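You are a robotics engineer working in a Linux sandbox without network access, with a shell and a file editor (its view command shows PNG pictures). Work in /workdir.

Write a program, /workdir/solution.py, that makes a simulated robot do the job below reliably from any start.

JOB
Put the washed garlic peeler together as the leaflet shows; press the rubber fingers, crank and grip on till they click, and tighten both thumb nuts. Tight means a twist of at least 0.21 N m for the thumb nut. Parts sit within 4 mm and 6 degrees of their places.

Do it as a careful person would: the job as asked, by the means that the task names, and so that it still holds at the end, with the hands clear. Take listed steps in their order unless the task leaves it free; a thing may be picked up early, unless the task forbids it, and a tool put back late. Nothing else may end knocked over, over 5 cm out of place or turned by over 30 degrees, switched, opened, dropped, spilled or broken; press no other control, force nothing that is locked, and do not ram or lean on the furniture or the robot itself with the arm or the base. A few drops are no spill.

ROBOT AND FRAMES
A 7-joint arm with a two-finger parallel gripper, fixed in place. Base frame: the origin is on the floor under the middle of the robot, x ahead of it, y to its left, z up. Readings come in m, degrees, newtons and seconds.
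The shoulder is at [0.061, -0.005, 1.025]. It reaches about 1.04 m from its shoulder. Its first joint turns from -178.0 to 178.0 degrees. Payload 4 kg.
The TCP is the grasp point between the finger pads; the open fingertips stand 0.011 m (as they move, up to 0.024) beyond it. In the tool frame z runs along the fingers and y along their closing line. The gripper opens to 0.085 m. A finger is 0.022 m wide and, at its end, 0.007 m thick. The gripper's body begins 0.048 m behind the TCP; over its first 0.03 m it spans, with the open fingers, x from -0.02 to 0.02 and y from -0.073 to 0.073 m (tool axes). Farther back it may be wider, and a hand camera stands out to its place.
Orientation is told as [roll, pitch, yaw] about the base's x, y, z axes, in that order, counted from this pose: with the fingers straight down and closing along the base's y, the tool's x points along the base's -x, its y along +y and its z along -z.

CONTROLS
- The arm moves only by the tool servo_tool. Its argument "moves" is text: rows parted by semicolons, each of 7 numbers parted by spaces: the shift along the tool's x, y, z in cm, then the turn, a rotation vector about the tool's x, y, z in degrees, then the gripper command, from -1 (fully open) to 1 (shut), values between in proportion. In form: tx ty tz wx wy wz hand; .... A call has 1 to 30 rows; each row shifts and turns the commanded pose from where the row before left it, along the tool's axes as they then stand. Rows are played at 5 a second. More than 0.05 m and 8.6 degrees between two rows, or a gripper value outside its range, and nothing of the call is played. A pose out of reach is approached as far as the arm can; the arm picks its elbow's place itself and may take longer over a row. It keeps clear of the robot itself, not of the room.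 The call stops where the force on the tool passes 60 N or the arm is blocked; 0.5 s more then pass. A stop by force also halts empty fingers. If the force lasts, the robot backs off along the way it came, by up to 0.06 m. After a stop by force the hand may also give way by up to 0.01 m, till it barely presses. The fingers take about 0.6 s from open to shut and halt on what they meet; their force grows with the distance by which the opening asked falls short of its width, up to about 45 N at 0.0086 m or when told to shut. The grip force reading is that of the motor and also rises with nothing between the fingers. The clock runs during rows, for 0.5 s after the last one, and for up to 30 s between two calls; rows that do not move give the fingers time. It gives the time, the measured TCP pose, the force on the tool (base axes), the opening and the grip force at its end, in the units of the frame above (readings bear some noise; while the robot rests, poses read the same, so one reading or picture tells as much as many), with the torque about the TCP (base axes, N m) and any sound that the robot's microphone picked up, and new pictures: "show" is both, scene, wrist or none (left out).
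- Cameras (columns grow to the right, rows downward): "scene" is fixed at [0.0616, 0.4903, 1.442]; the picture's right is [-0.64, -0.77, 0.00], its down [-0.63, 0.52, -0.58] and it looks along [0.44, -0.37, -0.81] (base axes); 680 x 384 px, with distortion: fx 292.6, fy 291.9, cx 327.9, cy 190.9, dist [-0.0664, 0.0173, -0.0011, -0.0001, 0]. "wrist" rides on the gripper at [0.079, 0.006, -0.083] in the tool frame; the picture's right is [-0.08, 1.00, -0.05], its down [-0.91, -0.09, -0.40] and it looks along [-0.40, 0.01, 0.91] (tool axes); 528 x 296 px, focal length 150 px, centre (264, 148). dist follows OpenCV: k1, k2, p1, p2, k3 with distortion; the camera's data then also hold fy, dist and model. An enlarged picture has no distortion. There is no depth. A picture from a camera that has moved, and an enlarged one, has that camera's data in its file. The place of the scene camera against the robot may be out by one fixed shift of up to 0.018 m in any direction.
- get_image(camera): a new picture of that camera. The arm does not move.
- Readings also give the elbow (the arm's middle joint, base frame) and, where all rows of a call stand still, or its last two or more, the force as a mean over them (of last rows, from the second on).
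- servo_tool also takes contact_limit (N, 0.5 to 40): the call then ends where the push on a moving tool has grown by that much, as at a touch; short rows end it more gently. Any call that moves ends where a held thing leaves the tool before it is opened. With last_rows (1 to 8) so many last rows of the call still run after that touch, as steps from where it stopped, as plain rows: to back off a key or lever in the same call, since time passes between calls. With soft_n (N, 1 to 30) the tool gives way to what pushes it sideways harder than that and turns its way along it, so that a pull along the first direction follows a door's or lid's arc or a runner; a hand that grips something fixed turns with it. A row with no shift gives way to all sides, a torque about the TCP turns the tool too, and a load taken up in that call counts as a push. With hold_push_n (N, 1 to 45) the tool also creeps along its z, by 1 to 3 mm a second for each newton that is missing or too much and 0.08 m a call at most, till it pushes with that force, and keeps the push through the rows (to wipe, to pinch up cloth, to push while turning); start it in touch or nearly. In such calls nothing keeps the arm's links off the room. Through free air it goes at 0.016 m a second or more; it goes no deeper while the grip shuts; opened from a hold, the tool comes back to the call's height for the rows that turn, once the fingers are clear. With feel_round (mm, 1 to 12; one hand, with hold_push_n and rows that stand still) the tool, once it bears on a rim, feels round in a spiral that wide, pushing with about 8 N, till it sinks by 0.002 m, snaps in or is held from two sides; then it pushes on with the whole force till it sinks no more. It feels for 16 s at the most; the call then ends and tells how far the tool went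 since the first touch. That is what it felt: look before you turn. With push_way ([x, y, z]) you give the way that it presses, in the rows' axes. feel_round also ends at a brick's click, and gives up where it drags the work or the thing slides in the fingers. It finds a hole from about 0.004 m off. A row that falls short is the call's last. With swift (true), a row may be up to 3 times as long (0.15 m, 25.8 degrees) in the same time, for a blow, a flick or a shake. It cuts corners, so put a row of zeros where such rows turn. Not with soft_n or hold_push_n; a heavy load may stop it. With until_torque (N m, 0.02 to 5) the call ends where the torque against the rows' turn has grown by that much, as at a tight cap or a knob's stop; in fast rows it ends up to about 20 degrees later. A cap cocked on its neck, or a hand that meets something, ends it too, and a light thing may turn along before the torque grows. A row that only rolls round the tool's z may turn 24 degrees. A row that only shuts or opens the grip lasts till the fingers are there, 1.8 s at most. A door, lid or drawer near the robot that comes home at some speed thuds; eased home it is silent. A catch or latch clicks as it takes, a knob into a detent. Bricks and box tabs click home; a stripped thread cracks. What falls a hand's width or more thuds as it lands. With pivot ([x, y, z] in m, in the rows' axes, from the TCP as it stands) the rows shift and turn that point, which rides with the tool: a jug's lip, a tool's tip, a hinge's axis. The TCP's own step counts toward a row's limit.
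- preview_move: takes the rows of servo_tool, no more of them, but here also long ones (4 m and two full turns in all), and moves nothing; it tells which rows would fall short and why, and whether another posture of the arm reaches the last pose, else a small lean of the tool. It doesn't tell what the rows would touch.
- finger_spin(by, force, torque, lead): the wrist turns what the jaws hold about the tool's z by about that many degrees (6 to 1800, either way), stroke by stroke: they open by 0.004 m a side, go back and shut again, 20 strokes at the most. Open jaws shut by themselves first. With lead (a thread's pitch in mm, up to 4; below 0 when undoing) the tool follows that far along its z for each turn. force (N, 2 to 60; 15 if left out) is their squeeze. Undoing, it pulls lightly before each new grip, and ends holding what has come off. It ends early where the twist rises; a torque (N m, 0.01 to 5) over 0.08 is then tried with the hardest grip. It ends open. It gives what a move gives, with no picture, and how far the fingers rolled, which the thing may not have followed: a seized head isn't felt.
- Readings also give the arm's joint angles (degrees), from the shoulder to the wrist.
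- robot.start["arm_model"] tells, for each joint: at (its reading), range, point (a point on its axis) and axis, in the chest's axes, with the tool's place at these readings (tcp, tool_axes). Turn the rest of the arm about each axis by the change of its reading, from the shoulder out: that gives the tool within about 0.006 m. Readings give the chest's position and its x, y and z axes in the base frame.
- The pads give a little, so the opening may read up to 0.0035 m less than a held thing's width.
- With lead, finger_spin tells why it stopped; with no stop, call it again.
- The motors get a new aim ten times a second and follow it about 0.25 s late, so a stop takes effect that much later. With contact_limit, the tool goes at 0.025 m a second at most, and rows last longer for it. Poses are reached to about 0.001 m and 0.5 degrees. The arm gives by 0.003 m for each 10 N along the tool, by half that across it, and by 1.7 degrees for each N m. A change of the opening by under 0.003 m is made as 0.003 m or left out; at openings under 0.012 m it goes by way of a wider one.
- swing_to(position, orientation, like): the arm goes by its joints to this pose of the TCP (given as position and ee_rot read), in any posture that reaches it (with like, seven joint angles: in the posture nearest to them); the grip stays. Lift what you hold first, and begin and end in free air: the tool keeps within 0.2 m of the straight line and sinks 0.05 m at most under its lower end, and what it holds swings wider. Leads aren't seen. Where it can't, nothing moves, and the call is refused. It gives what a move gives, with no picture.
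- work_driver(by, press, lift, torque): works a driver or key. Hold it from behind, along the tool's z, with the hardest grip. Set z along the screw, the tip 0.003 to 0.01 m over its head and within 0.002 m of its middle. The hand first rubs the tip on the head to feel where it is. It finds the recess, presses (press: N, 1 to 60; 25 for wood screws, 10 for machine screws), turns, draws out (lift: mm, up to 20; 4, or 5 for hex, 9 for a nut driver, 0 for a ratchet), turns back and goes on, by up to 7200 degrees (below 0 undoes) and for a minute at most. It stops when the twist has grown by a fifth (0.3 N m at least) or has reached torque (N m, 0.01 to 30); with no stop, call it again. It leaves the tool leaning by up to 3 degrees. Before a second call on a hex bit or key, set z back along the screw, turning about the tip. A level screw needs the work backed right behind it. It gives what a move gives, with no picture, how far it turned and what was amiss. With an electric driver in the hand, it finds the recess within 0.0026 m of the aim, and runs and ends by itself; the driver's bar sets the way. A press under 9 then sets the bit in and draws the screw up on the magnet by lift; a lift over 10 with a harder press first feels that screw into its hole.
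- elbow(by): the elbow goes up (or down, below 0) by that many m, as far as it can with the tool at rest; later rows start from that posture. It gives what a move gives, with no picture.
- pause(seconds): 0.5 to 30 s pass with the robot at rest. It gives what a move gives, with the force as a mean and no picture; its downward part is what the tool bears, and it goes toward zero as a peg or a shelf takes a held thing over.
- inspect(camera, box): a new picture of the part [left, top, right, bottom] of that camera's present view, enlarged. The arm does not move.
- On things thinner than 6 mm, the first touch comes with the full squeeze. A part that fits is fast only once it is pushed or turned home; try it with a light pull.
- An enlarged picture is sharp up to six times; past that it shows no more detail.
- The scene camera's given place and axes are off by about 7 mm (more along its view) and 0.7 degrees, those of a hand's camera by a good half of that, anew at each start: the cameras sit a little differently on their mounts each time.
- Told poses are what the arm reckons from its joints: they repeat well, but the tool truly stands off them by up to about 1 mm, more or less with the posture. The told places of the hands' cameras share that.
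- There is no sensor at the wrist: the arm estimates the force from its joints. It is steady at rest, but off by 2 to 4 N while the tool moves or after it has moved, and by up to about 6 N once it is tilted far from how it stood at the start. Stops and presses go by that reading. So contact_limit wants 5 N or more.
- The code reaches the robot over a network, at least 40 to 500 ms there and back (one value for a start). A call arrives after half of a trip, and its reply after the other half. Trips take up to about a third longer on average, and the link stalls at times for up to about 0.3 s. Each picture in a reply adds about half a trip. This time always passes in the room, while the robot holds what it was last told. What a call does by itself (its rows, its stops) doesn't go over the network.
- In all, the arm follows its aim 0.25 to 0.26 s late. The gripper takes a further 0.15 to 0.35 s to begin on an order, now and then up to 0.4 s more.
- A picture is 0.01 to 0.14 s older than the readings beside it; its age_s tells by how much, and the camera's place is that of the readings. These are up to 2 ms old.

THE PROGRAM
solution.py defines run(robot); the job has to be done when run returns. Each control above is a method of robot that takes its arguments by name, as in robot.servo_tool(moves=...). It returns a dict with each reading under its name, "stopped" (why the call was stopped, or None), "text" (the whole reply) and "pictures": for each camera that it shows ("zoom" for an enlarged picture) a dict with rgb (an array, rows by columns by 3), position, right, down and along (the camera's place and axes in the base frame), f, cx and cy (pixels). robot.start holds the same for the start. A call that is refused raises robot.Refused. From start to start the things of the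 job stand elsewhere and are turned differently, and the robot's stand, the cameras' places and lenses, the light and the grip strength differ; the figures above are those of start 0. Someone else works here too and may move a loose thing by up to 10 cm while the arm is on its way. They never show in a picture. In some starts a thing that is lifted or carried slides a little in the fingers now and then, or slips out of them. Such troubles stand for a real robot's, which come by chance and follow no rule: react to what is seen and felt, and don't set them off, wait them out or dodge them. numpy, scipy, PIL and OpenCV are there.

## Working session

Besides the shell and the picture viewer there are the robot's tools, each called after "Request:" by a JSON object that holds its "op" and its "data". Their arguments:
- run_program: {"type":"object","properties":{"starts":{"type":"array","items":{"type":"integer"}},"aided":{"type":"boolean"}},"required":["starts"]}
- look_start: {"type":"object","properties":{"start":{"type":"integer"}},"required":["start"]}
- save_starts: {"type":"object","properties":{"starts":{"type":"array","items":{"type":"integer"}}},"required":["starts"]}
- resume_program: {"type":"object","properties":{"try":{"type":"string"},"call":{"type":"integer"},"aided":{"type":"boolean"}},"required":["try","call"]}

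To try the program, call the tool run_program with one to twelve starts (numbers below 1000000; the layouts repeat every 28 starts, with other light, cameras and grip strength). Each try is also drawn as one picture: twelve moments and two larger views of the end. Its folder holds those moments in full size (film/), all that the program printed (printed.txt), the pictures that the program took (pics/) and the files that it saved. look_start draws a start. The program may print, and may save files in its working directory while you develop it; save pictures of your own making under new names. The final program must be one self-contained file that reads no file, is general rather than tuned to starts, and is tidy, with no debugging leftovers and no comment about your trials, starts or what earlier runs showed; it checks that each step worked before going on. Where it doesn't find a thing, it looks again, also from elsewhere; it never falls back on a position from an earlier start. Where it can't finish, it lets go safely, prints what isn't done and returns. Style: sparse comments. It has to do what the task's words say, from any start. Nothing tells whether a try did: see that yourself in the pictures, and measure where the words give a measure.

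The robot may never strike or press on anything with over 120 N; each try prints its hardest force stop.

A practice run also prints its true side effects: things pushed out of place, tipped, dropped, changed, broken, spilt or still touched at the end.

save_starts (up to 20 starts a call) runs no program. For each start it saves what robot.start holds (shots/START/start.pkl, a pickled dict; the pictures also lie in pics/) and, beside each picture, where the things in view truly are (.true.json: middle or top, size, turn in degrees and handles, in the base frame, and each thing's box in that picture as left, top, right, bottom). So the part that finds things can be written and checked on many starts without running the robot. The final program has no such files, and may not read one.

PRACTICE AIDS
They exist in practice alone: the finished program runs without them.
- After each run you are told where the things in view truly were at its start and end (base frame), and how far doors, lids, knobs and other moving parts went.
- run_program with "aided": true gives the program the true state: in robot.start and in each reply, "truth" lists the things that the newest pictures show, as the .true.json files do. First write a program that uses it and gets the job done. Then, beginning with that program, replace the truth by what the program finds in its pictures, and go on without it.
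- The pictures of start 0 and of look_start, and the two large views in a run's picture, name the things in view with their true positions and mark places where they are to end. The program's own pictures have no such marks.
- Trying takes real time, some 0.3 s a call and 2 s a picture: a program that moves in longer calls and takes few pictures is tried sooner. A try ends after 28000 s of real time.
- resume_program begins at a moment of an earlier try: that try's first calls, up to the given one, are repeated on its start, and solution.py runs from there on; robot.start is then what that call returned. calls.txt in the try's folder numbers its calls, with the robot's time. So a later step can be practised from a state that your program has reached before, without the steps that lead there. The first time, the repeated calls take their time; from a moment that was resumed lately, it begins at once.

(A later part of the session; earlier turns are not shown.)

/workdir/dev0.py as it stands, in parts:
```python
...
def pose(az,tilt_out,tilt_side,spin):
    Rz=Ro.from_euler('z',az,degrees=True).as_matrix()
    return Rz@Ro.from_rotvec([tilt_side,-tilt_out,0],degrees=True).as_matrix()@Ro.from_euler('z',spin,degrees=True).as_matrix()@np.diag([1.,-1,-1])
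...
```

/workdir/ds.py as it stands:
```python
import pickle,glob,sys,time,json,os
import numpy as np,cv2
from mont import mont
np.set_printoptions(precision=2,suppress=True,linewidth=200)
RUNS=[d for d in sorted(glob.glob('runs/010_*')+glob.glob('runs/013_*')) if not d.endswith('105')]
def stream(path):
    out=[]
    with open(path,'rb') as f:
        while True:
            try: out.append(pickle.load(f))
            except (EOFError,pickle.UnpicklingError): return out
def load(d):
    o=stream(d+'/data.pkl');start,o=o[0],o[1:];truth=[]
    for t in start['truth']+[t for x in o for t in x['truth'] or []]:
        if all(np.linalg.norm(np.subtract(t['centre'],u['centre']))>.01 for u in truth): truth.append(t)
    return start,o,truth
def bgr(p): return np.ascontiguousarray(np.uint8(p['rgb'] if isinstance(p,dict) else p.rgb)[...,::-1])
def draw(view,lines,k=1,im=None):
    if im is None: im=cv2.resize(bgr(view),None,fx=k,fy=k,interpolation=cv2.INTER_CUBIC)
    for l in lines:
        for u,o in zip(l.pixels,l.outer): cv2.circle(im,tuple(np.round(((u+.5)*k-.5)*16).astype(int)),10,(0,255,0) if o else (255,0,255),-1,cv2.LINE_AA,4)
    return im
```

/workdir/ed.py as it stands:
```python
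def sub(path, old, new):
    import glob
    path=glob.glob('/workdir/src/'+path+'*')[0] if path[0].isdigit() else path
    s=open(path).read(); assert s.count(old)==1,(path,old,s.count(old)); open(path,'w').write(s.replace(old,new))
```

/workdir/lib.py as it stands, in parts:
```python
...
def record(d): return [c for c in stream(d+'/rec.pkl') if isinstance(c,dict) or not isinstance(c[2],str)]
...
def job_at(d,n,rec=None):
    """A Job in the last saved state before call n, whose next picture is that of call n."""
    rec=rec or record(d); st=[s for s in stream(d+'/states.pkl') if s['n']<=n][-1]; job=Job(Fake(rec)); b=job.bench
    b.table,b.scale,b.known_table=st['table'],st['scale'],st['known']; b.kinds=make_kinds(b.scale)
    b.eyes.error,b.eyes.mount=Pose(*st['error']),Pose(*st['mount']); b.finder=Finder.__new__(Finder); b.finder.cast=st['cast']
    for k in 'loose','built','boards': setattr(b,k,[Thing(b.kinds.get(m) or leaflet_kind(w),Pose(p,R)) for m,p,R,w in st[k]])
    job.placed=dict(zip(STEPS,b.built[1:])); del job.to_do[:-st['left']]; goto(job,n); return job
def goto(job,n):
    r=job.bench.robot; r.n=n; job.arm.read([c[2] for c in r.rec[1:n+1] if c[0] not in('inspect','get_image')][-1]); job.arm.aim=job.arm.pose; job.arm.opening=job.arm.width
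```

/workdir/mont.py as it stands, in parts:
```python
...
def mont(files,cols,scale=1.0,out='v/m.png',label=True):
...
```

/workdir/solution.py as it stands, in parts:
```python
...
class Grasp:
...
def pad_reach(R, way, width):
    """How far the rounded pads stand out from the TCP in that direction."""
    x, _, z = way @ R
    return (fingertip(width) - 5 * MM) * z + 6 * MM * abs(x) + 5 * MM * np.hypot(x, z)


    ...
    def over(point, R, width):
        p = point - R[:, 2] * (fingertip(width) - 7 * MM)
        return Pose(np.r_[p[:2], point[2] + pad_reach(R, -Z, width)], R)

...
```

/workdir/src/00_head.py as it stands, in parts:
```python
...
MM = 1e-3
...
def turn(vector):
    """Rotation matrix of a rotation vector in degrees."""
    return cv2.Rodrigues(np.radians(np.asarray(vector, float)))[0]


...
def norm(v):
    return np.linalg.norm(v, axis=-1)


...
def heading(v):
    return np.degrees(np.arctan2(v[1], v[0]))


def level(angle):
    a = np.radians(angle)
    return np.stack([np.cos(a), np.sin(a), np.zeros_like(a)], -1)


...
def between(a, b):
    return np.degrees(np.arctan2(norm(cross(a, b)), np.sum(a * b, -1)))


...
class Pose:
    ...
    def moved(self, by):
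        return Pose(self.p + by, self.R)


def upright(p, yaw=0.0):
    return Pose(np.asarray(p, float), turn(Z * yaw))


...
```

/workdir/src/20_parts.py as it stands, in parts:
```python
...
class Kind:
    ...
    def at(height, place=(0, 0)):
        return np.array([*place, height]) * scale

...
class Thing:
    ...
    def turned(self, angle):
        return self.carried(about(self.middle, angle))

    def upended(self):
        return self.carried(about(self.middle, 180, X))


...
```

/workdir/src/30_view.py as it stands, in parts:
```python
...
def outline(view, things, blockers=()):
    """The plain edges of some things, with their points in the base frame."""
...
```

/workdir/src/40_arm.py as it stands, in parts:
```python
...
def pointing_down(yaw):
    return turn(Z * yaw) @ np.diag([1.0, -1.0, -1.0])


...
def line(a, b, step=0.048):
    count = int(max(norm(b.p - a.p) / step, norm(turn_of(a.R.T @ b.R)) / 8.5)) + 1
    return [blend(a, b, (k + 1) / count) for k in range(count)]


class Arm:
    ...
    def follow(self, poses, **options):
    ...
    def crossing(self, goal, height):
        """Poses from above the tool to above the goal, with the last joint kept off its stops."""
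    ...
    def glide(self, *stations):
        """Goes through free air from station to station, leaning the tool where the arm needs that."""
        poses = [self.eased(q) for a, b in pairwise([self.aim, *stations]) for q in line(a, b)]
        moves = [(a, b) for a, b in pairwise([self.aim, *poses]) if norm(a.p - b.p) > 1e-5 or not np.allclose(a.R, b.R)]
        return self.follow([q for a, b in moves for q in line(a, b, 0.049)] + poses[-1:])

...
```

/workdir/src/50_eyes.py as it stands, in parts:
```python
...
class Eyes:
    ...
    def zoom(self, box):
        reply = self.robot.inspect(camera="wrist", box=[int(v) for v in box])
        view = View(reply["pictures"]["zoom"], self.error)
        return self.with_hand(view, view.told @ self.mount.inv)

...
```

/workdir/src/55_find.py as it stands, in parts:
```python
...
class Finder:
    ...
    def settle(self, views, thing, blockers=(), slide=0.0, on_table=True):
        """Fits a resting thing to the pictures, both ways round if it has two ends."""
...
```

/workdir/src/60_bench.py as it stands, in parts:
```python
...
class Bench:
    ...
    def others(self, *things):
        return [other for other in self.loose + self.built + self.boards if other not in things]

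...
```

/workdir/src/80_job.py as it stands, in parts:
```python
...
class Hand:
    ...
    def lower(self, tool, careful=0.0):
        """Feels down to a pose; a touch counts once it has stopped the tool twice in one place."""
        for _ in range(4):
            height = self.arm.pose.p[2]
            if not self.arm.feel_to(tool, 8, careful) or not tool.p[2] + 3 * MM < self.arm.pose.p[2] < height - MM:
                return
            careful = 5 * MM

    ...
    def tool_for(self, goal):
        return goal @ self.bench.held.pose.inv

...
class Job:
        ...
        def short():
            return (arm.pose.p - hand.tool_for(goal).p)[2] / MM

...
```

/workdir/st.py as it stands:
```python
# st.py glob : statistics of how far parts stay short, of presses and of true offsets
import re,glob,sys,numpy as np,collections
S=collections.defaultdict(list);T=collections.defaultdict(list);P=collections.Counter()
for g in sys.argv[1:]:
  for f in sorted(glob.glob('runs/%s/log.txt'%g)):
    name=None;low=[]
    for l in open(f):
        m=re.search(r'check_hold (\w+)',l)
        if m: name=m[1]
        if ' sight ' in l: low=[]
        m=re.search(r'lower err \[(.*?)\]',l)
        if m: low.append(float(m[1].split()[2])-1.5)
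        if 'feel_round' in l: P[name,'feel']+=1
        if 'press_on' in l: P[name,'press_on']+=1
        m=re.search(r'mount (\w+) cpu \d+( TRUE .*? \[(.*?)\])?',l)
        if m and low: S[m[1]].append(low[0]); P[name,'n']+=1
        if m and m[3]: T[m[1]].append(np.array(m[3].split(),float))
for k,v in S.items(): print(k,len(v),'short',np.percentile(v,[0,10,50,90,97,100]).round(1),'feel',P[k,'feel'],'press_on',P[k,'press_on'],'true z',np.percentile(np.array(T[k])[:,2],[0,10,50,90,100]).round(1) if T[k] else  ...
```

```bash
cd /workdir && grep -v elbow runs/026_start162/log.txt | awk '/mount collar/{f=1} /mount rotor/{exit} f' | cut -c1-200 | head -50; grep -v elbow runs/026_start172/log.txt | grep -B12 -m1 "don't agree" | cut -c1-200
```

```text
  71  108.7 p031 mount collar cpu 13 TRUE thrust collar [-0.   0.6  0.8] tilt 0 ======
  73  113.1 p032 grasp cost 1.2 att [  3. -30.   0.   6.] w11 r0.84
  75  115.3 p033 examine rotor[834 347 790] tilt0 s0.90
  79  121.8 p034 check_hold rotor change [-0.7  0.   0.2] [-0.   0.1 -0.1] score 0.91 w 11.2
  80  123.3 p034 fetch rotor tool err [-0.2  0.7  0.7] [-0.   0.2  0. ] width 11.2/11.4 j [ 27  66  16  41 -24  46  18]
  83  128.9 p035 sight base moved [-0.1  0.4] score 0.88
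  86  132.7 p036 check_hold rotor* change [0. 0. 0.] [0. 0. 0.] score 0.93 w 11.2
  88  136.2 p036    > servo_tool {'contact_limit': 8} z874.2 F [-0.7, -1.2, 2.0] w11.2 stopped in row 7: touch
  89  137.8 p036    > servo_tool {'contact_limit': 8} z874.2 F [-2.2, 0.8, 0.6] w11.2 stopped in row 4: touch
  89  137.8 p036 lower err [ 0.6 -0.1 21.5] [ 0.1 -0.1  0.1] F [-2.2  0.8  0.6]
  90  137.8 p037 check_hold rotor* change [0. 0. 0.] [0. 0. 0.] score 1.01 w 11.2
  91  155.7 p037    > servo_tool {'hold_push_n': 8, 'feel_round': 4} z873.3 F [0.2, -2.3, 9.5] w11.2 the tool went since the first touch: [-0.0034, 0.0004, -0.0009]
  92  157.2 p037    > servo_tool {'contact_limit': 8} z873.3 F [0.4, -1.9, 0.7] w11.2 stopped in row 4: touch
  92  157.2 p037 lower err [ 0.4 -0.2 20.6] [ 0.4 -0.8 -1.1] F [ 0.4 -1.9  0.7]
  93  174.6 p037    > servo_tool {'hold_push_n': 8, 'feel_round': 6} z872.6 F [2.0, 0.4, 7.7] w11.2 the tool went since the first touch: [-0.0001, -0.0058, -0.0006]
  94  176.1 p037    > servo_tool {'contact_limit': 8} z872.9 F [1.4, 2.4, -0.1] w11.2 stopped in row 4: touch
  94  176.1 p037 lower err [ 0.   0.1 20.2] [ 0.2 -1.  -2.1] F [ 1.4  2.4 -0.1]
  95  177.0 p037 TROUBLE the rotor doesn't go on
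  99  181.7 p038 sight base moved [-0.5 -0.2] score 0.83
 102  185.5 p039 check_hold rotor* change [ 1.3 -0.1  4.9] [0.  1.5 0.1] score 0.74 w 11.2
 104  188.5 p039    > servo_tool {'contact_limit': 8} z895.1 F [1.0, -1.4, 1.4] w11.2 stopped in row 4: touch
 104  188.5 p039 lower err [ 2.   3.3 38.5] [ 1.1 -0.6  0.3] F [ 1.  -1.4  1.4]
 105  188.5 p040 check_hold rotor* change [0. 0. 0.] [0. 0. 0.] score 0.95 w 11.2
 106  196.0 p040    > servo_tool {'hold_push_n': 8, 'feel_round': 4} z871.8 F [-1.1, -0.8, 2.3] w11.2 the tool went since the first touch: [-0.0007, -0.0044, -0.023] | stopped in row 5: it sank and be
 107  197.6 p040    > servo_tool {'contact_limit': 8} z871.8 F [-2.0, 0.3, -0.6] w11.2 stopped in row 4: touch
 107  197.6 p040 lower err [-0.2  0.2 15.2] [1.2 0.1 0.5] F [-2.   0.3 -0.6]
 108  214.9 p040    > servo_tool {'hold_push_n': 8, 'feel_round': 6} z871.7 F [0.9, -3.7, 8.8] w11.2 the tool went since the first touch: [-0.0033, -0.0011, -0.0003]
 109  216.5 p040    > servo_tool {'contact_limit': 8} z871.8 F [-1.2, -0.8, 0.8] w11.2 stopped in row 4: touch
 109  216.5 p040 lower err [ 0.9  0.6 15.2] [ 0.8 -0.6 -1.9] F [-1.2 -0.8  0.8]
 110  217.4 p040 TROUBLE the rotor doesn't go on
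 114  225.4 p040    > servo_tool {'contact_limit': 8} z853.7 F [-0.3, 0.7, 0.0] w11.2 stopped in row 7: touch
 115  227.1 p040    > servo_tool {'contact_limit': 8} z853.7 F [0.1, -0.2, 1.4] w11.2 stopped in row 5: touch
 115  227.1 p040 lower err [ 0.9 -0.2 26.5] [0.1 0.1 0.2] F [ 0.1 -0.2  1.4]
 117  229.6 p040 lay_aside at [407.5 512.2 739.9]
 121  234.1 p042 candidates rotor[405 507 790] tilt0 s0.84, rotor[143 528 790] tilt0 s0.17, rotor[611 253 790] tilt0 s0.03
 121  234.1 p042 search missing []
 123  236.6 p043 grasp cost 0.0 att [  0.   0.   0. -52.] w11 r0.61
 126  241.4 p044 examine rotor[405 507 790] tilt0 s0.88
 130  247.8 p045 check_hold rotor change [ 0.7  0.  -0.4] [0.  0.  0.1] score 0.81 w 11.2
 131  249.3 p045 fetch rotor tool err [-0.2 -0.6  0.2] [ 0.  -0.   0.2] width 11.2/11.4 j [ 60  52  10  65  -8  64 -50]
 134  253.4 p046 sight base moved [ 0.3 -0.4] score 0.84
 137  256.9 p047 check_hold rotor* change [0. 0. 0.] [0. 0. 0.] score 1.06 w 11.2
 139  261.3 p047 lower err [0.5 0.1 0.9] [ 0.  -0.  -0.3] F [0.2 0.4 4.2]
 142  264.2 p048 glance True [ 0.5  0.2 -0. ] [-0.  0.  0.] score 0.87
 590  861.4 p143 candidates nut[415  24 740] tilt180 s0.77, nut[415  24 740] tilt0 s0.76, nut[414  20 746] tilt90 s0.47, nut[ 519 -249  740] tilt180 s0.20, nut[ 518 -246  740] tilt0 s0.19
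 590  861.4 p143 candidates nut[422  19 754] tilt0 s0.31, nut[422  21 754] tilt180 s0.30, nut[422  15 760] tilt90 s0.25, nut[430 -39 760] tilt90 s0.22, nut[572  10 760] tilt90 s0.22
 590  861.4 p143 candidates nut[ 593 -126  763] tilt90 s0.17, nut[563 -21 756] tilt180 s0.15, nut[566 -19 756] tilt0 s0.14, nut[520 -22 756] tilt180 s0.12, nut[ 516 -119  756] tilt0 s0.12
 590  861.4 p143 candidates nut[ 578 -116  787] tilt90 s0.49, nut[ 514 -118  787] tilt90 s0.49, nut[494 -32 787] tilt90 s0.43, nut[498 -35 781] tilt180 s0.40, nut[ 497 -114  787] tilt90 s0.38
 590  861.4 p143 candidates nut[536 -71 835] tilt0 s0.40, nut[536 -71 835] tilt180 s0.40, nut[615 -62 835] tilt180 s0.28, nut[614 -62 834] tilt0 s0.23, nut[609 -62 841] tilt90 s0.17
 590  861.4 p143 search missing []
 592  865.3 p144 grasp cost 10.9 att [-41. -19.   0. -66.] w27 r0.35
 596  873.5 p145 examine nut[413  24 740] tilt0 s0.93
 596  873.5 p145 grasp cost 0.5 att [ 0.  0.  0. 41.] w27 r0.35
 600  880.4 p146 examine nut[414  24 739] tilt180 s0.82
 600  880.4 p146 grasp cost 10.9 att [-41. -19.   0. -66.] w27 r0.35
 604  890.2 p147 examine nut[413  24 739] tilt0 s0.94
 604  890.2 p147 TROUBLE the pictures of the nut don't agree
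```

```bash
cd /workdir && export OMP_NUM_THREADS=1; cat t_flip.py; cat > t_nut.py <<'E'
from lib import *
d='runs/026_start172'; rec=record(d); job=job_at(d,596,rec); b=job.bench; k=b.kinds['nut']; ims=[]
b.loose=[t for t in b.loose if t.kind is not k]
for n in 596,600:
    goto(job,n); v=b.eyes.zoom([0]*4); t=Thing(k,upright([.414,.024,b.table]))
    for g in t,t.upended():
        f=b.finder.settle([v],g,b.others(),8*MM,on_table=False); print(f.score,f.middle/MM); ims.append(draw(v,[outline(v,[f])],im=cv2.convertScaleAbs(bgr(v),alpha=1.8))[:,100:430])
mont(ims,4,.9)
E
python t_nut.py
```

```text
from lib import *
import re,collections
R=collections.defaultdict(list)
for d in sorted(glob.glob('runs/016_*')):
    rec=record(d); st=stream(d+'/states.pkl')[0]; kinds=make_kinds(st['scale']); F=Finder.__new__(Finder); F.cast=st['cast']; mount=Pose(*st['mount'])
    for l in open(d+'/log.txt'):
        m=re.match(r' *(\d+) .* examine (\w+)\[(.*)\] tilt0 ',l)
        if not m or m[2] not in('finger','bush','stopper','nut','grip'): continue
        n=int(m[1]); p=rec[n][2]['pictures']['zoom']; v=View(dict(p,rgb=cv2.imdecode(p['rgb'],1)),Pose(*st['error'])); v.tool=v.told@mount.inv; v.width=rec[n-1][2]['grip_width']; v.hand=[Thing(jaws_kind(round(v.width/MM)),v.tool)]
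        k=kinds[m[2]]; xy=np.array(m[3].split(),float)[:2]*MM
        s=[F.settle([v],Thing(k,upright([*xy,st['table']])@k.resting(turn(Y*t))),(),8*MM,False).score for t in(0,180)]
        R[k.name].append(s)
for k,s in R.items():
    s=np.array(s); print(k,len(s),'up',np.percentile(s[:,0],[0,50]),'flip',np.percentile(s[:,1],[50,100]),'margin',np.sort(s[:,0]-s[:,1])[:5])
0.9271374395520999 [413.33  23.88 739.68]
0.9277767666673217 [413.35  23.91 739.89]
0.5470806893214408 [415.14  24.91 740.03]
0.7853928964300572 [414.44  24.23 739.84]
```

View /workdir/v/m.png

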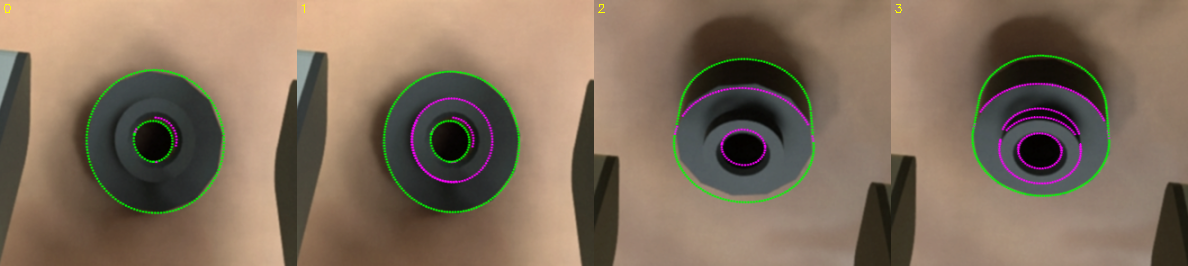

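```bash
cd /workdir && export OMP_NUM_THREADS=1; python - <<'E'
from ed import sub
sub('60','''        found = max((self.finder.settle([view], guess, self.others(thing), 8 * MM, on_table=False) for guess in guesses),
                    key=lambda t: t.score - 0.02 * (t.pose.tilt > 90))
''','''        found = max((self.finder.settle([view], guess, self.others(thing), 8 * MM, on_table=False) for guess in guesses),
                    key=lambda t: t.score + 0.015 * t.pose.axis @ thing.pose.axis)
''')
sub('20','at(8), 26 * scale, tips=small)','at(8), 26 * scale, tips=(*small, 53))')
sub('20','at(13.5), 34 * scale, tips=small)','at(13.5), 34 * scale, tips=(*small, 71))')
sub('70','''            for twist, quarter in product((0, 15, -15), range(4)):
                lined_up = thing.turned(twist).pose
                R = pointing_down(heading(lined_up.axis) + 90 * quarter) @ turn(Y * pitch)
                width = kind.height if quarter % 2 else kind.width
                tool = over(foot + Z * max(0, kind.radius - 11 * MM), R, width)
                if quarter % 2 == 0:
                    ahead = (lined_up @ kind.handle - tool.p) @ lined_up.axis + pad_reach(R, -lined_up.axis, width)
                    tool = tool.moved(lined_up.axis * ahead)
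''','''            for twist, quarter in product((0, 15, -15), range(4) if abs(pose.tilt - 90) < 10 else (0, 2)):
                lined_up = thing.turned(twist).pose
                along = level(heading(lined_up.axis))
                R = pointing_down(heading(along) + 90 * quarter) @ turn(Y * pitch)
                width = kind.height if quarter % 2 else kind.width
                tool = over(foot + Z * max(0, kind.radius - 11 * MM), R, width)
                if quarter % 2 == 0:
                    tool = tool.moved(along * ((lined_up @ kind.handle - tool.p) @ along + pad_reach(R, -along, width)))
''')
sub('80','''            if between(held.pose.axis, -Z) < (14 if seat.fit == "click" else 50):''',
'''            if between(held.pose.axis, -Z) < seat.lean:''')
sub('80','''The parent is measured within `window` of the seat."""''','''The parent is measured within `window` of the seat, and the hand
    that brings the part leans by `lean` degrees at most."""''')
sub('80','''    window: float = 150
''','''    window: float = 150
    lean: float = 12
''')
sub('80','48, top=12, straddle=13)','48, top=12, straddle=13, lean=50)')
sub('80','(0, 0, 3), 128)','(0, 0, 3), 128, lean=50)')
sub('80','53, window=200)','53, window=200, lean=50)')
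sub('80','''        for slack in 0, 1:
            if short() > seat.snug + slack and norm((hand.tool_for(goal).p - tool.p)[:2]) < 2.5 * MM:
                arm.follow([arm.aim] * 5, hold_push_n=8, feel_round=4 + 2 * slack, push_way=(-arm.aim.R[2]).tolist())
                arm.aim = arm.pose
                hand.lower(Pose(arm.pose.p - Z * (short() + 1.5) * MM, tool.R))
''','''        widths = [4, 6] if norm((hand.tool_for(goal).p - tool.p)[:2]) < 2.5 * MM else []
        while widths and short() > seat.snug + 2 - len(widths):
            before = short()
            arm.follow([arm.aim] * 5, hold_push_n=8, feel_round=widths[0], push_way=(-arm.aim.R[2]).tolist())
            arm.aim = arm.pose
            hand.lower(Pose(arm.pose.p - Z * (short() + 1.5) * MM, tool.R))
            if before - short() < 3 or short() < seat.snug + 1:
                widths.pop(0)
''')
sub('40','''    def glide(self, *stations):''','''    def glide(self, *stations, step=0.049):''')
sub('40','line(a, b, 0.049)','line(a, b, step)')
sub('60','stop = arm.glide(*arm.crossing(goal, height))','stop = arm.glide(*arm.crossing(goal, height), step=0.025 if self.held else 0.049)')
E
grep -h "fetch" runs/026_*/log.txt | wc -l; python st.py '026_*'; for s in 167 171; do grep -c . runs/026_start$s/log.txt; grep "mount" runs/026_start$s/log.txt | cut -c1-40 | tr '\n' ' ' | sed 's/ p[0-9]* mount//g; s/cpu//g'; echo; done; grep -h " spin " runs/026_start171/log.txt | cut -c1-150
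```

```text
323
pan 12 short [-1.2 -0.7 -0.3  0.2  0.6  0.8] feel 0 press_on 0 true z [-0.4 -0.4  0.   0.8  0.8]
collar 12 short [-1.5 -0.8 -0.3  0.3  0.3  0.3] feel 0 press_on 0 true z [-1.  -0.2  0.4  0.9  0.9]
rotor 12 short [-1.1 -0.9 -0.3  0.   1.9  2.9] feel 4 press_on 1 true z [-0.7 -0.7 -0.   0.8  1.2]
finger 72 short [-1.2 -0.8 -0.3  0.2  0.4  0.5] feel 0 press_on 0 true z [-0.8 -0.6  0.2  1.   1. ]
drum 12 short [-0.3 -0.1  0.1  0.8  1.1  1.2] feel 0 press_on 0 true z [-0.1  0.3  1.2  1.5  2.1]
lid 12 short [-0.2 -0.1  0.7  0.9  1.2  1.3] feel 0 press_on 0 true z [0.4 0.6 1.  2.1 2.2]
bush 11 short [ 2.5  2.8  4.   4.5 27.7 37.6] feel 5 press_on 11 true z [-0.3  0.5  1.2  1.7  1.8]
stopper 11 short [2.9 3.  4.3 5.  5.3 5.4] feel 0 press_on 11 true z [-0.2 -0.1  0.9  1.3  1.6]
nut 22 short [-1.9 -1.6 -0.2  6.2  6.9  7. ] feel 5 press_on 0 true z [-8.3 -7.3 -5.4 -3.1 -2.8]
crank 11 short [-0.4  0.   0.2  0.5  0.8  1. ] feel 0 press_on 1 true z [-38.4 -38.3 -35.9   0.8   1.2]
grip 11 short [-0.8 -0.8 -0.4  0.2  0.3  0.3] feel 0 press_on 0 true z [-51.2 -50.1 -48.1  -1.6  -0.9]
327
  50   82.1 pan  12 TRUE s   70  111.5 collar  13 TRU   90  140.8 rotor  14 TRUE  138  218.6 finger  17 TRU  184  297.5 finger  21 TRU  245  396.9 finger  25 TRU  285  456.0 finger  29 TRU  328  526.2 finger  32 TRU  370  594.0 finger  36 TRU  391  628.1 drum  38 TRUE   427  681.5 lid  39 TRUE p  517  823.0 bush  45 TRUE   562  888.6 stopper  46 TR  604 1078.7 nut  48 TRUE t  703 1703.3 nut  50 TRUE t  743 1761.3 crank  51 TRUE  783 1824.5 grip  52 TRUE  
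288
  82  162.5 pan  33 TRUE s  112  213.5 collar  35 TRU  132  247.1 rotor  35 TRUE  176  319.9 finger  38 TRU  223  405.1 finger  41 TRU  266  477.0 finger  44 TRU  312  558.0 finger  48 TRU  356  638.0 finger  51 TRU  401  718.2 finger  55 TRU  422  758.0 drum  56 TRUE   447  804.6 lid  57 TRUE p  488  866.4 bush  59 TRUE   530  930.6 stopper  60 TR  563 1038.4 nut  61 TRUE t  653 1512.0 nut  64 TRUE t  693 1576.8 crank  65 TRUE  735 1646.6 grip  66 TRUE  
 559 1033.5 p139 spin False rolled 741 [('lid', 832, 150.0, 0), ('nut', 837, 41.0, 0), ('nut', 740, 155.0, 0)]
 597 1155.7 p149 spin False rolled 900 [('lid', 832, 150.0, 0), ('nut', 837, 41.0, 0), ('nut', 836, 17.0, 0)]
 606 1205.5 p151 spin False rolled 374 [('lid', 832, 150.0, 0), ('nut', 837, 41.0, 0), ('nut', 835, 4.0, 0)]
 615 1283.4 p153 spin False rolled 864 [('lid', 832, 150.0, 0), ('nut', 834, -106.0, 0), ('nut', 835, 4.0, 0)]
 620 1352.3 p153 spin False rolled 656 [('lid', 832, 150.0, 0), ('nut', 834, -106.0, 0), ('nut', 833, 56.0, 0)]
 625 1393.7 p153 spin False rolled 263 [('lid', 832, 149.0, 0), ('nut', 833, -13.0, 0), ('nut', 833, 56.0, 0)]
 630 1415.5 p153 spin True rolled 22 [('lid', 832, 149.0, 0), ('nut', 833, -13.0, 0), ('nut', 833, 56.0, 0)]
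 635 1460.9 p153 spin False rolled 192 [('lid', 832, 149.0, 0), ('nut', 833, -13.0, 0), ('nut', 833, 56.0, 0)]
 640 1481.4 p153 spin True rolled 1 [('lid', 832, 149.0, 0), ('nut', 833, -13.0, 0), ('nut', 833, 56.0, 0)]
 645 1502.5 p153 spin True rolled 12 [('lid', 832, 149.0, 0), ('nut', 833, -11.0, 0), ('nut', 833, 56.0, 0)]
```

```bash
cd /workdir && for f in runs/026_*/log.txt; do echo -n "${f:14:3} g$(python - <<E
import pickle
f=open('${f%log.txt}rec.pkl','rb');pickle.load(f);m=0
for i in range(140):
    r=pickle.load(f)[2]
    if isinstance(r,dict): m=max(m,r.get('grasp_force',0))
print(round(m))
E
) "; grep " spin " $f | awk '{printf "%s%s ",substr($5,1,1),$7}'; echo; done; grep -h "finger_spin" runs/026_*/log.txt | grep -o "stopped.*" | sed 's/[0-9.]\+/N/g' | sort | uniq -c; grep -h " spin " runs/026_start167/log.txt | cut -c1-150;  grep -v elbow runs/026_start171/log.txt | head -12 | cut -c1-900
```

```text
154 g38 F920 F854 F900 F900 F359 F864 F407 T2 T1 
155 g36 F910 F940 F766 F864 F361 F237 T1 T10 
160 g41 F797 F930 F864 F864 F202 T43 T1 
162 g43 F930 F417 F920 F910 F864 F418 F47 T2 T0 
165 g41 F872 F930 F452 F864 F759 F308 T1 T0 
166 g42 
167 g32 F900 F900 F930 F930 F753 T529 F247 F391 F251 T1 F191 T1 T17 
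168 g38 F910 F910 F501 F864 F640 F203 F202 T1 T1 
169 g44 F920 F390 F920 F847 F864 F470 F200 T17 T2 
170 g33 F920 F920 F604 F864 F470 F172 T15 T20 
171 g41 F741 F900 F374 F864 F656 F263 T22 F192 T1 T12 
172 g40 F910 F940 F429 F864 F438 T13 T1 
      1 stopped: it turns too hard, or the strokes slip, at about N N m
     48 stopped: the twist at the wrist rose to the torque asked for
 591  990.9 p143 spin False rolled 900 [('lid', 837, -148.0, 0), ('nut', 744, 8.0, 0), ('nut', 843, -108.0, 0)]
 600 1069.4 p145 spin False rolled 900 [('lid', 837, -148.0, 0), ('nut', 744, 8.0, 0), ('nut', 840, 72.0, 0)]
 635 1187.5 p154 spin False rolled 930 [('lid', 837, -149.0, 0), ('nut', 843, 175.0, 0), ('nut', 840, 72.0, 0)]
 645 1268.1 p156 spin False rolled 930 [('lid', 837, -148.0, 0), ('nut', 840, -34.0, 0), ('nut', 840, 72.0, 0)]
 654 1354.5 p158 spin False rolled 753 [('lid', 838, -148.0, 1), ('nut', 840, -34.0, 0), ('nut', 838, 43.0, 0)]
 659 1416.4 p158 spin True rolled 529 [('lid', 837, -148.0, 0), ('nut', 838, 96.0, 0), ('nut', 838, 43.0, 0)]
 665 1485.6 p158 spin False rolled 247 [('lid', 837, -148.0, 0), ('nut', 838, 96.0, 0), ('nut', 838, 43.0, 0)]
 670 1542.7 p158 spin False rolled 391 [('lid', 837, -148.0, 0), ('nut', 838, 92.0, 0), ('nut', 838, 43.0, 0)]
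 675 1598.7 p158 spin False rolled 251 [('lid', 837, -148.0, 0), ('nut', 838, 92.0, 0), ('nut', 838, 43.0, 0)]
 680 1619.3 p158 spin True rolled 1 [('lid', 837, -148.0, 0), ('nut', 838, 92.0, 0), ('nut', 838, 43.0, 0)]
 685 1654.6 p158 spin False rolled 191 [('lid', 837, -148.0, 0), ('nut', 838, 92.0, 0), ('nut', 838, 43.0, 0)]
 690 1673.9 p158 spin True rolled 1 [('lid', 837, -148.0, 0), ('nut', 838, 92.0, 0), ('nut', 838, 43.0, 0)]
 695 1694.6 p158 spin True rolled 17 [('lid', 837, -148.0, 0), ('nut', 838, 92.0, 0), ('nut', 838, 43.0, 0)]
  31   47.3 p019 calibrate E [-1.3  0.4 -5.8] [ 0.1  0.6 -0.3] base [518.8 358.  733.7] 149.6 scale 0.9365 q 0.98
  31   47.3 p019 candidates grip[ 922 -286  746] tilt90 s0.25, grip[650   0 750] tilt0 s0.17, grip[505 865 750] tilt180 s0.15, grip[652  -6 750] tilt180 s0.14, grip[506 858 746] tilt90 s0.11
  31   47.3 p019 take_stock stopper[536 173 745] tilt0 s0.95, lid[621 -26 745] tilt0 s0.94, collar[109 403 739] tilt0 s0.91, finger[469 166 741] tilt90 s0.89, rotor[727 182 784] tilt0 s0.88, finger[253 518 741] tilt90 s0.88, finger[337 154 741] tilt90 s0.87, finger[373 140 741] tilt90 s0.86, finger[424 198 741] tilt90 s0.85, drum[326 350 769] tilt0 s0.83, nut[383 725 740] tilt0 s0.82, crank[856  -3 743] tilt0 s0.80, finger[163 452 741] tilt90 s0.79, bush[590 431 742] tilt0 s0.78, nut[367 266 740] tilt0 s0.77, pan[366 514 744] tilt0 s0.70, leaflet[690 521 872] tilt60 s0.99 MISSING ['grip']
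  35   66.6 p021 candidates grip[367 266 750] tilt180 s0.34, grip[321 573 746] tilt90 s0.22, grip[521 194 746] tilt90 s0.21, grip[319 573 750] tilt0 s0.16, grip[431 320 746] tilt90 s0.14
  39   73.8 p023 candidates grip[532 173 750] tilt0 s0.29, grip[345 384 750] tilt0 s0.25, grip[342 386 750] tilt180 s0.25, grip[535 167 750] tilt180 s0.23, grip[347 381 746] tilt90 s0.18
  39   73.8 p023 candidates grip[564 416 759] tilt90 s0.16, grip[423 326 759] tilt90 s0.15, grip[618 386 759] tilt90 s0.12, grip[416 329 763] tilt180 s0.11, grip[416 328 763] tilt0 s0.10
  51   95.6 p029 candidates grip[590 430 750] tilt180 s0.35, grip[652  -4 750] tilt0 s0.22, grip[652  -5 750] tilt180 s0.21, grip[521 852 746] tilt90 s0.14, grip[244  -4 750] tilt0 s0.13
  51   95.6 p029 take_stock stopper[535 173 745] tilt0 s0.96, lid[621 -26 745] tilt0 s0.94, finger[337 154 741] tilt90 s0.90, rotor[727 182 784] tilt0 s0.89, finger[470 166 741] tilt90 s0.88, finger[373 140 741] tilt90 s0.88, collar[109 403 739] tilt0 s0.87, finger[253 518 741] tilt90 s0.87, nut[383 725 740] tilt0 s0.86, bush[590 430 742] tilt0 s0.86, finger[424 198 741] tilt90 s0.85, crank[857  -3 743] tilt0 s0.84, drum[326 350 769] tilt0 s0.83, finger[163 452 741] tilt90 s0.83, nut[368 266 740] tilt0 s0.78, pan[366 514 744] tilt0 s0.70, leaflet[690 521 872] tilt60 s0.89 MISSING ['grip']
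  63  122.7 p035 take_stock stopper[535 173 745] tilt0 s0.94, lid[621 -27 745] tilt0 s0.93, rotor[727 182 784] tilt0 s0.90, finger[253 518 741] tilt90 s0.89, finger[469 166 741] tilt90 s0.88, nut[383 725 740] tilt0 s0.87, nut[368 266 740] tilt0 s0.85, finger[373 140 741] tilt90 s0.84, collar[108 404 739] tilt0 s0.84, finger[424 198 741] tilt90 s0.83, drum[326 350 769] tilt0 s0.83, finger[337 154 741] tilt90 s0.83, finger[162 452 741] tilt90 s0.80, crank[858  -4 743] tilt0 s0.75, bush[590 430 742] tilt0 s0.71, pan[366 514 744] tilt0 s0.69, grip[917 205 746] tilt90 s0.50, leaflet[690 521 871] tilt60 s1.11 MISSING []
  63  122.7 p035 search missing []
  65  133.1 p036 grasp cost 0.1 att [ 0.  0.  0. 61.] w17 r0.60
  67  137.0 p037 examine pan[366 515 743] tilt0 s0.78
```

```bash
cd /workdir && wc -l src/* && cat build.sh && cat src/00_head* src/10_solids* src/20_parts*
```

```text
  105 src/00_head.py
  117 src/10_solids.py
  132 src/20_parts.py
  206 src/30_view.py
  176 src/40_arm.py
  139 src/50_eyes.py
  166 src/55_find.py
  204 src/60_bench.py
  154 src/70_plan.py
  490 src/80_job.py
 1889 total
#!/bin/sh
# ./build.sh [final]
cd /workdir; cat src/[0-9]*.py > solution.py; [ "$1" = final ] || cat devtail.py >> solution.py
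python -m py_compile solution.py && mkdir -p hist && cp solution.py hist/$(date +%d_%H%M%S).py
"""Puts the garlic peeler together with a wrist camera and a two-finger gripper."""
import re
from copy import copy
from dataclasses import dataclass, replace
from functools import cache
from itertools import pairwise, product

import cv2
import numpy as np
from scipy import ndimage
from scipy.spatial import cKDTree
from scipy.spatial.transform import Rotation

X, Y, Z = np.eye(3)
MM = 1e-3


class Trouble(Exception):
    """A step didn't go as it should."""


def turn(vector):
    """Rotation matrix of a rotation vector in degrees."""
    return cv2.Rodrigues(np.radians(np.asarray(vector, float)))[0]


def turn_of(matrix):
    return Rotation.from_matrix(matrix).as_rotvec(degrees=True)


def norm(v):
    return np.linalg.norm(v, axis=-1)


def unit(v):
    return v / np.maximum(norm(v), 1e-12)[..., None]


def cross(a, b):
    (ax, ay, az), (bx, by, bz) = np.transpose(a), np.transpose(b)
    return np.array([ay * bz - az * by, az * bx - ax * bz, ax * by - ay * bx]).T


def heading(v):
    return np.degrees(np.arctan2(v[1], v[0]))


def level(angle):
    a = np.radians(angle)
    return np.stack([np.cos(a), np.sin(a), np.zeros_like(a)], -1)


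def wrap(angle, period=360):
    return (angle + period / 2) % period - period / 2


def between(a, b):
    return np.degrees(np.arctan2(norm(cross(a, b)), np.sum(a * b, -1)))


def aligning(a, b):
    """The shortest rotation that takes direction a to direction b."""
    axis = cross(a, b)
    return turn(unit(axis if norm(axis) > 1e-9 else cross(a, [0.6, 0.8, 0.1])) * between(a, b))


@dataclass(frozen=True, eq=False)
class Pose:
    p: np.ndarray
    R: np.ndarray

    def __matmul__(self, other):
        if isinstance(other, Pose):
            return Pose(self.p + self.R @ other.p, self.R @ other.R)
        return np.asarray(other) @ self.R.T + self.p

    @property
    def inv(self):
        return Pose(-self.R.T @ self.p, self.R.T)

    @property
    def axis(self):
        return self.R[:, 2]

    @property
    def yaw(self):
        return heading(self.R[:, 0])

    @property
    def tilt(self):
        return between(self.axis, Z)

    def moved(self, by):
        return Pose(self.p + by, self.R)


def upright(p, yaw=0.0):
    return Pose(np.asarray(p, float), turn(Z * yaw))


def about(point, angle, axis=Z):
    """The motion that turns things round an axis through a point."""
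    return Pose(point, turn(axis * angle)) @ upright(-point)


# ---------------------------------------------------------------- solids

class Lathe:
    """A solid of revolution; its (radius, height) profile runs anticlockwise."""

    def __init__(self, profile, at=(0, 0), scale=1.0):
        self.profile = np.array(profile, float) * scale
        self.at = np.array([*at, 0.0]) * scale
        self.a, self.b = self.profile, np.roll(self.profile, -1, 0)
        along = unit(self.b - self.a)
        self.normals = np.c_[along[:, 1], -along[:, 0]]

    def edges(self, eye, step):
        """Yields points, tangents, outward normals, and whether the surface turns away there."""
        eye = eye - self.at
        for k, ((r, h), (r2, h2)) in enumerate(zip(self.a, self.b)):
            before, after = self.normals[k - 1], self.normals[k]
            if r > 0:
                out = level(np.linspace(0, 360, max(16, int(6.3 * r / step)), endpoint=False))
                points = out * r + Z * h
                faces = [np.sum((out * n[0] + Z * n[1]) * (eye - points), 1) > 0 for n in (before, after)]
                rim = faces[0] ^ faces[1]
                keep = rim | (faces[0] & (before @ after < 0.5))
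                mean = unit(before + after)
                yield ((points + self.at)[keep], cross(Z, out)[keep],
                       (out * mean[0] + Z * mean[1])[keep], rim[keep])
            if max(r, r2) > 0 and abs(after[0]) > 0.05:
                cos = (r + (h - eye[2]) * after[1] / after[0]) / max(norm(eye[:2]), 1e-9)
                count = max(1, round(np.hypot(r2 - r, h2 - h) * norm(unit(eye)[:2]) / step))
                t = (np.arange(count)[:, None] + 0.5) / count
                for side in (-1, 1) if abs(cos) < 1 else ():
                    out = level(heading(eye) + side * np.degrees(np.arccos(cos)))
                    slant = out * (r2 - r) + Z * (h2 - h)
                    yield (self.at + out * r + Z * h + t * slant, np.tile(unit(slant), (count, 1)),
                           np.tile(out * after[0] + Z * after[1], (count, 1)), np.ones(count, bool))

    def crossings(self, points, ways):
        """Whether each line meets the solid ahead of its point, and behind it."""
        p, d = (points - self.at)[:, None], ways[:, None]
        (r, h), (dr, dh) = self.a.T, (self.b - self.a).T
        u, v = r * dh + dr * (p[..., 2] - h), dr * d[..., 2]
        a = dh ** 2 * np.sum(d[..., :2] ** 2, -1) - v ** 2
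        b = dh ** 2 * np.sum(d[..., :2] * p[..., :2], -1) - u * v
        c = dh ** 2 * np.sum(p[..., :2] ** 2, -1) - u ** 2
        with np.errstate(all="ignore"):
            root = np.sqrt(np.where(dh == 0, 0, b * b - a * c))
            t = np.stack([-b - root, -b + root]) / a
            radius = np.hypot(p[..., 0] + t * d[..., 0], p[..., 1] + t * d[..., 1])
            share = np.where(dh == 0, (radius - r) / dr, (p[..., 2] + t * d[..., 2] - h) / dh)
        hit = (share >= 0) & (share <= 1)
        return (hit & (t > 0)).any((0, 2)), (hit & (t < 0)).any((0, 2))

    def surface(self, step):
        rings = [ring for a, b in zip(self.a, self.b) for ring in spread(a, b, step)]
        return self.at + np.concatenate(
            [level(np.linspace(0, 360, 4 * int(1.6 * r / step) + 4, endpoint=False)) * r + Z * h for r, h in rings])


class Prism:
    """A convex outline, anticlockwise, drawn out from one height to another."""

    def __init__(self, outline, low, high, holes=(), scale=1.0):
        self.a = np.c_[np.array(outline, float), np.zeros(len(outline))] * scale
        self.low, self.high = low * scale, high * scale
        self.holes = np.array(holes, float).reshape(-1, 3) * scale
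        sides = np.roll(self.a, -1, 0) - self.a
        self.along, self.marks = unit(sides), np.r_[0, np.cumsum(norm(sides))]
        self.normals = cross(self.along, Z)

    def edges(self, eye, step):
        run = np.arange(step / 2, self.marks[-1], step)
        k = np.searchsorted(self.marks, run) - 1
        outline = self.a[k] + self.along[k] * (run - self.marks[k])[:, None]
        facing = np.sum(self.normals * (eye - self.a), 1) > 0
        for h, sign in (self.low, -1), (self.high, 1):
            cap = (eye[2] - h) * sign > 0
            keep = facing[k] | cap
            yield ((outline + Z * h)[keep], self.along[k][keep],
                   unit(self.normals[k] + Z * sign)[keep], (facing[k] ^ cap)[keep])
        heights = np.arange(self.low + step / 2, self.high, step)[:, None]
        for i in np.flatnonzero(facing ^ np.roll(facing, 1)):
            same = np.ones_like(heights)
            yield (self.a[i] + Z * heights, same * Z,
                   same * unit(self.normals[i] + self.normals[i - 1]), same[:, 0] > 0)
        for x, y, r in self.holes:
            out = level(np.linspace(0, 360, max(16, int(6.3 * r / step)), endpoint=False))
            yield out * r + [x, y, self.high], cross(Z, out), unit(Z - out), np.zeros(len(out), bool)

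    def crossings(self, points, ways):
        normals = np.r_[self.normals, [Z, -Z]]
        offsets = np.r_[np.sum(self.normals * self.a, 1), self.high, -self.low]
        slope = ways @ normals.T + 1e-12
        t = (offsets - points @ normals.T) / slope
        enter, leave = np.where(slope < 0, t, -np.inf).max(1), np.where(slope > 0, t, np.inf).min(1)
        return (enter < leave) & (leave > 0), (enter < leave) & (enter < 0)

    def surface(self, step):
        outline = np.concatenate([spread(a, b, step) for a, b in zip(self.a, np.roll(self.a, -1, 0))])
        face = grid(outline.min(0), outline.max(0), step).reshape(-1, 3)
        face = np.r_[outline, face[np.all(face @ self.normals.T < np.sum(self.normals * self.a, 1), 1)]]
        return np.concatenate([face + Z * self.high, *(outline + z for z in spread(Z * self.low, Z * self.high, step))])


def rectangle(x0, x1, y0, y1):
    return [(x0, y0), (x1, y0), (x1, y1), (x0, y1)]


def spread(a, b, step):
    return np.linspace(a, b, int(np.linalg.norm(b - a) / step) + 1, endpoint=False)


def grid(low, high, step, z=0.0):
    x, y = np.meshgrid(np.arange(low[0], high[0], step), np.arange(low[1], high[1], step))
    return np.dstack([x, y, np.full_like(x, z)])



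# ---------------------------------------------------------------- the parts

# Colours are logarithms: brightness, red over green, blue over yellow; then how far each may stray.
WOOD = (4.55, 0.26, -0.56), (0.6, 0.07, 0.2)
GREEN = (4.3, -0.4, -0.03), (0.5, 0.2, 0.25)
STEEL = (4.8, 0.06, -0.11), (0.8, 0.08, 0.15)
CREAM = (5.1, 0.07, -0.15), (0.4, 0.08, 0.15)
PAPER = (4.9, 0.07, -0.12), (0.6, 0.1, 0.15)
YELLOW = (4.65, 0.25, -1.2), (0.45, 0.12, 0.35)
BRASS = (4.25, 0.28, -1.05), (0.55, 0.13, 0.35)
RED = (4.2, 1.1, -0.7), (0.5, 0.35, 0.5)
BLUE = (4.25, -0.6, 0.77), (0.55, 0.35, 0.4)
BLACK = (3.8, 0.07, -0.1), (0.4, 0.1, 0.18)
BROWN = (4.0, 0.48, -0.5), (0.35, 0.14, 0.22)

# Measures in mm of a full-size peeler.
PLATE, PLATE_EDGE = rectangle(-99.6, 99.6, -69.65, 69.65), 12.4
RODS = [(84, 0), (-84, 0)]
PEGS = [tuple(level(a)[:2] * 38) for a in range(0, 360, 60)]
TUBE, CRANK_PIN = (0, -40), (58, 0)


@dataclass(eq=False)
class Kind:
    """A sort of part. The jaws span `width` at `handle`, which is also as low as the pads may go.

    It looks the same after a turn by `period`, can rest tipped by `tips`, and bears things at the height `deck`."""
    name: str
    colour: tuple
    solids: list
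    handle: np.ndarray = None
    width: float = 0
    count: int = 1
    period: int = 0
    tips: tuple = (0,)
    deck: float = 0
    clear: bool = False

    def __post_init__(self):
        self.points = np.concatenate([s.surface(4 * MM) for s in self.solids])
        low, high = self.points.min(0), self.points.max(0)
        self.middle, self.height = (low + high) / 2, high[2]
        self.radius = norm((self.points - self.middle)[:, :2]).max()

    def resting(self, R):
        """Its pose when it rests on the level in this attitude, with its middle over the origin."""
        return Pose(-np.r_[(R @ self.middle)[:2], (self.points @ R[2]).min()], R)


def make_kinds(scale):
    def lathe(*profile, at=(0, 0)):
        return Lathe(profile, at, scale)

    def pin(r, low, high, taper, at=(0, 0)):
        return lathe((0, low), (r, low), (r, high - 1.8), (r - taper, high), (0, high), at=at)

    def at(height, place=(0, 0)):
        return np.array([*place, height]) * scale

    circle = level(np.arange(0, 360, 7.5))[:, :2]
    ears = cv2.convexHull(np.float32(np.r_[circle * 66, circle * 14 + RODS[0], circle * 14 + RODS[1]]))[:, 0]
    small = (0, 90, 180)
    kinds = [
        Kind("base", GREEN, [Prism(PLATE, 0, PLATE_EDGE, scale=scale), pin(4, 14, 62, 1.25),
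                             *(pin(4, 14, 115.3, 1, rod) for rod in RODS)], period=180, deck=14 * scale),
        Kind("pan", STEEL, [lathe((4.55, 0), (66.5, 0), (66.5, 22), (64.3, 22), (64.3, 3), (9, 3), (9, 12), (4.55, 12))],
             at(4.7), 18 * scale, deck=3 * scale),
        Kind("collar", YELLOW, [lathe((4.55, 0), (11, 0), (11, 12), (5.5, 12), (4.55, 11))],
             at(2.2), 22 * scale, tips=(0, 90)),
        Kind("rotor", CREAM, [lathe((0, 0), (56, 0), (56, 4), (11, 4), (11, 40), (8.5, 43), (6, 43), (6, 95.7),
                                    (3.8, 95.7), (3.8, 104.8), (2.6, 106.7), (0, 106.7)),
                              *(pin(3.5, 4, 13, 0.7, peg) for peg in PEGS)],
             at(55), 12 * scale, period=60, deck=4 * scale),
        Kind("finger", BLUE, [lathe((0, 10), (3.5, 10), (3.5, 1), (4.8, 0), (7.9, 0), (7.9, 11.4), (7.45, 13), (7.45, 26.6), (5, 30), (0, 30))],
             at(9), 16 * scale, count=6, tips=(90, 0, 180)),
        Kind("drum", STEEL, [lathe((59, 0), (62.2, 0), (62.2, 75), (59, 75))], at(61, (0, 60.6)), 3.2 * scale, clear=True),
        Kind("lid", CREAM, [Prism(ears, 0, 6, [(0, 0, 9.3), *((*rod, 4.65) for rod in RODS)], scale),
                            lathe((13.8, 6), (17.75, 6), (17.75, 24), (13.8, 24), at=TUBE)],
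             at(8, TUBE), 35.5 * scale, period=360, deck=6 * scale),
        Kind("bush", BRASS, [lathe((6.6, 0), (8.5, 0), (8.5, 6), (13, 6), (13, 17), (6.6, 17))],
             at(8), 26 * scale, tips=(*small, 53)),
        Kind("stopper", RED, [lathe((0, 0), (12.5, 0), (13.5, 1.5), (13.5, 11.7), (17, 11.7), (17, 22), (15, 24), (0, 24))],
             at(13.5), 34 * scale, tips=(*small, 71)),
        Kind("nut", BLACK, [lathe((4.25, 0), (8, 0), (8, 3), (13.65, 3), (13.65, 14), (4.25, 14))],
             at(4), 27.8 * scale, count=2, tips=small),
        Kind("crank", STEEL, [lathe((0, 0), (11, 0), (11, 18.2), (9, 20), (0, 20)),
                              Prism(rectangle(0, 58, -6.8, 6.8), 0, 5.7, scale=scale),
                              lathe((0, 0), (11, 0), (11, 6.4), (0, 6.4), at=CRANK_PIN), pin(3.75, 6.4, 17.2, 1, CRANK_PIN)],
             at(7), 22 * scale, period=360),
        Kind("grip", BROWN, [lathe((0, 0), (9, 0), (9, 11.5), (13, 18.3), (13, 30), (8, 35), (0, 35))],
             at(14), 26 * scale, tips=(90, 0, 180)),
    ]
    return {kind.name: kind for kind in kinds}


def leaflet_kind(width):
    return Kind("leaflet", PAPER, [Prism(rectangle(-width / 2, width / 2, 0, 0.715 * width), -2 * MM, 0)])


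@dataclass(eq=False)
class Thing:
    kind: Kind
    pose: Pose
    score: float = 0
    tries: int = 0

    @property
    def middle(self):
        return self.pose @ self.kind.middle

    @property
    def points(self):
        return self.pose @ self.kind.points

    @property
    def lying(self):
        return 45 < self.pose.tilt < 135

    def carried(self, motion):
        return replace(self, pose=motion @ self.pose)

    def turned(self, angle):
        return self.carried(about(self.middle, angle))

    def upended(self):
        return self.carried(about(self.middle, 180, X))


def carried(things, motion):
    return [thing.carried(motion) for thing in things]
```

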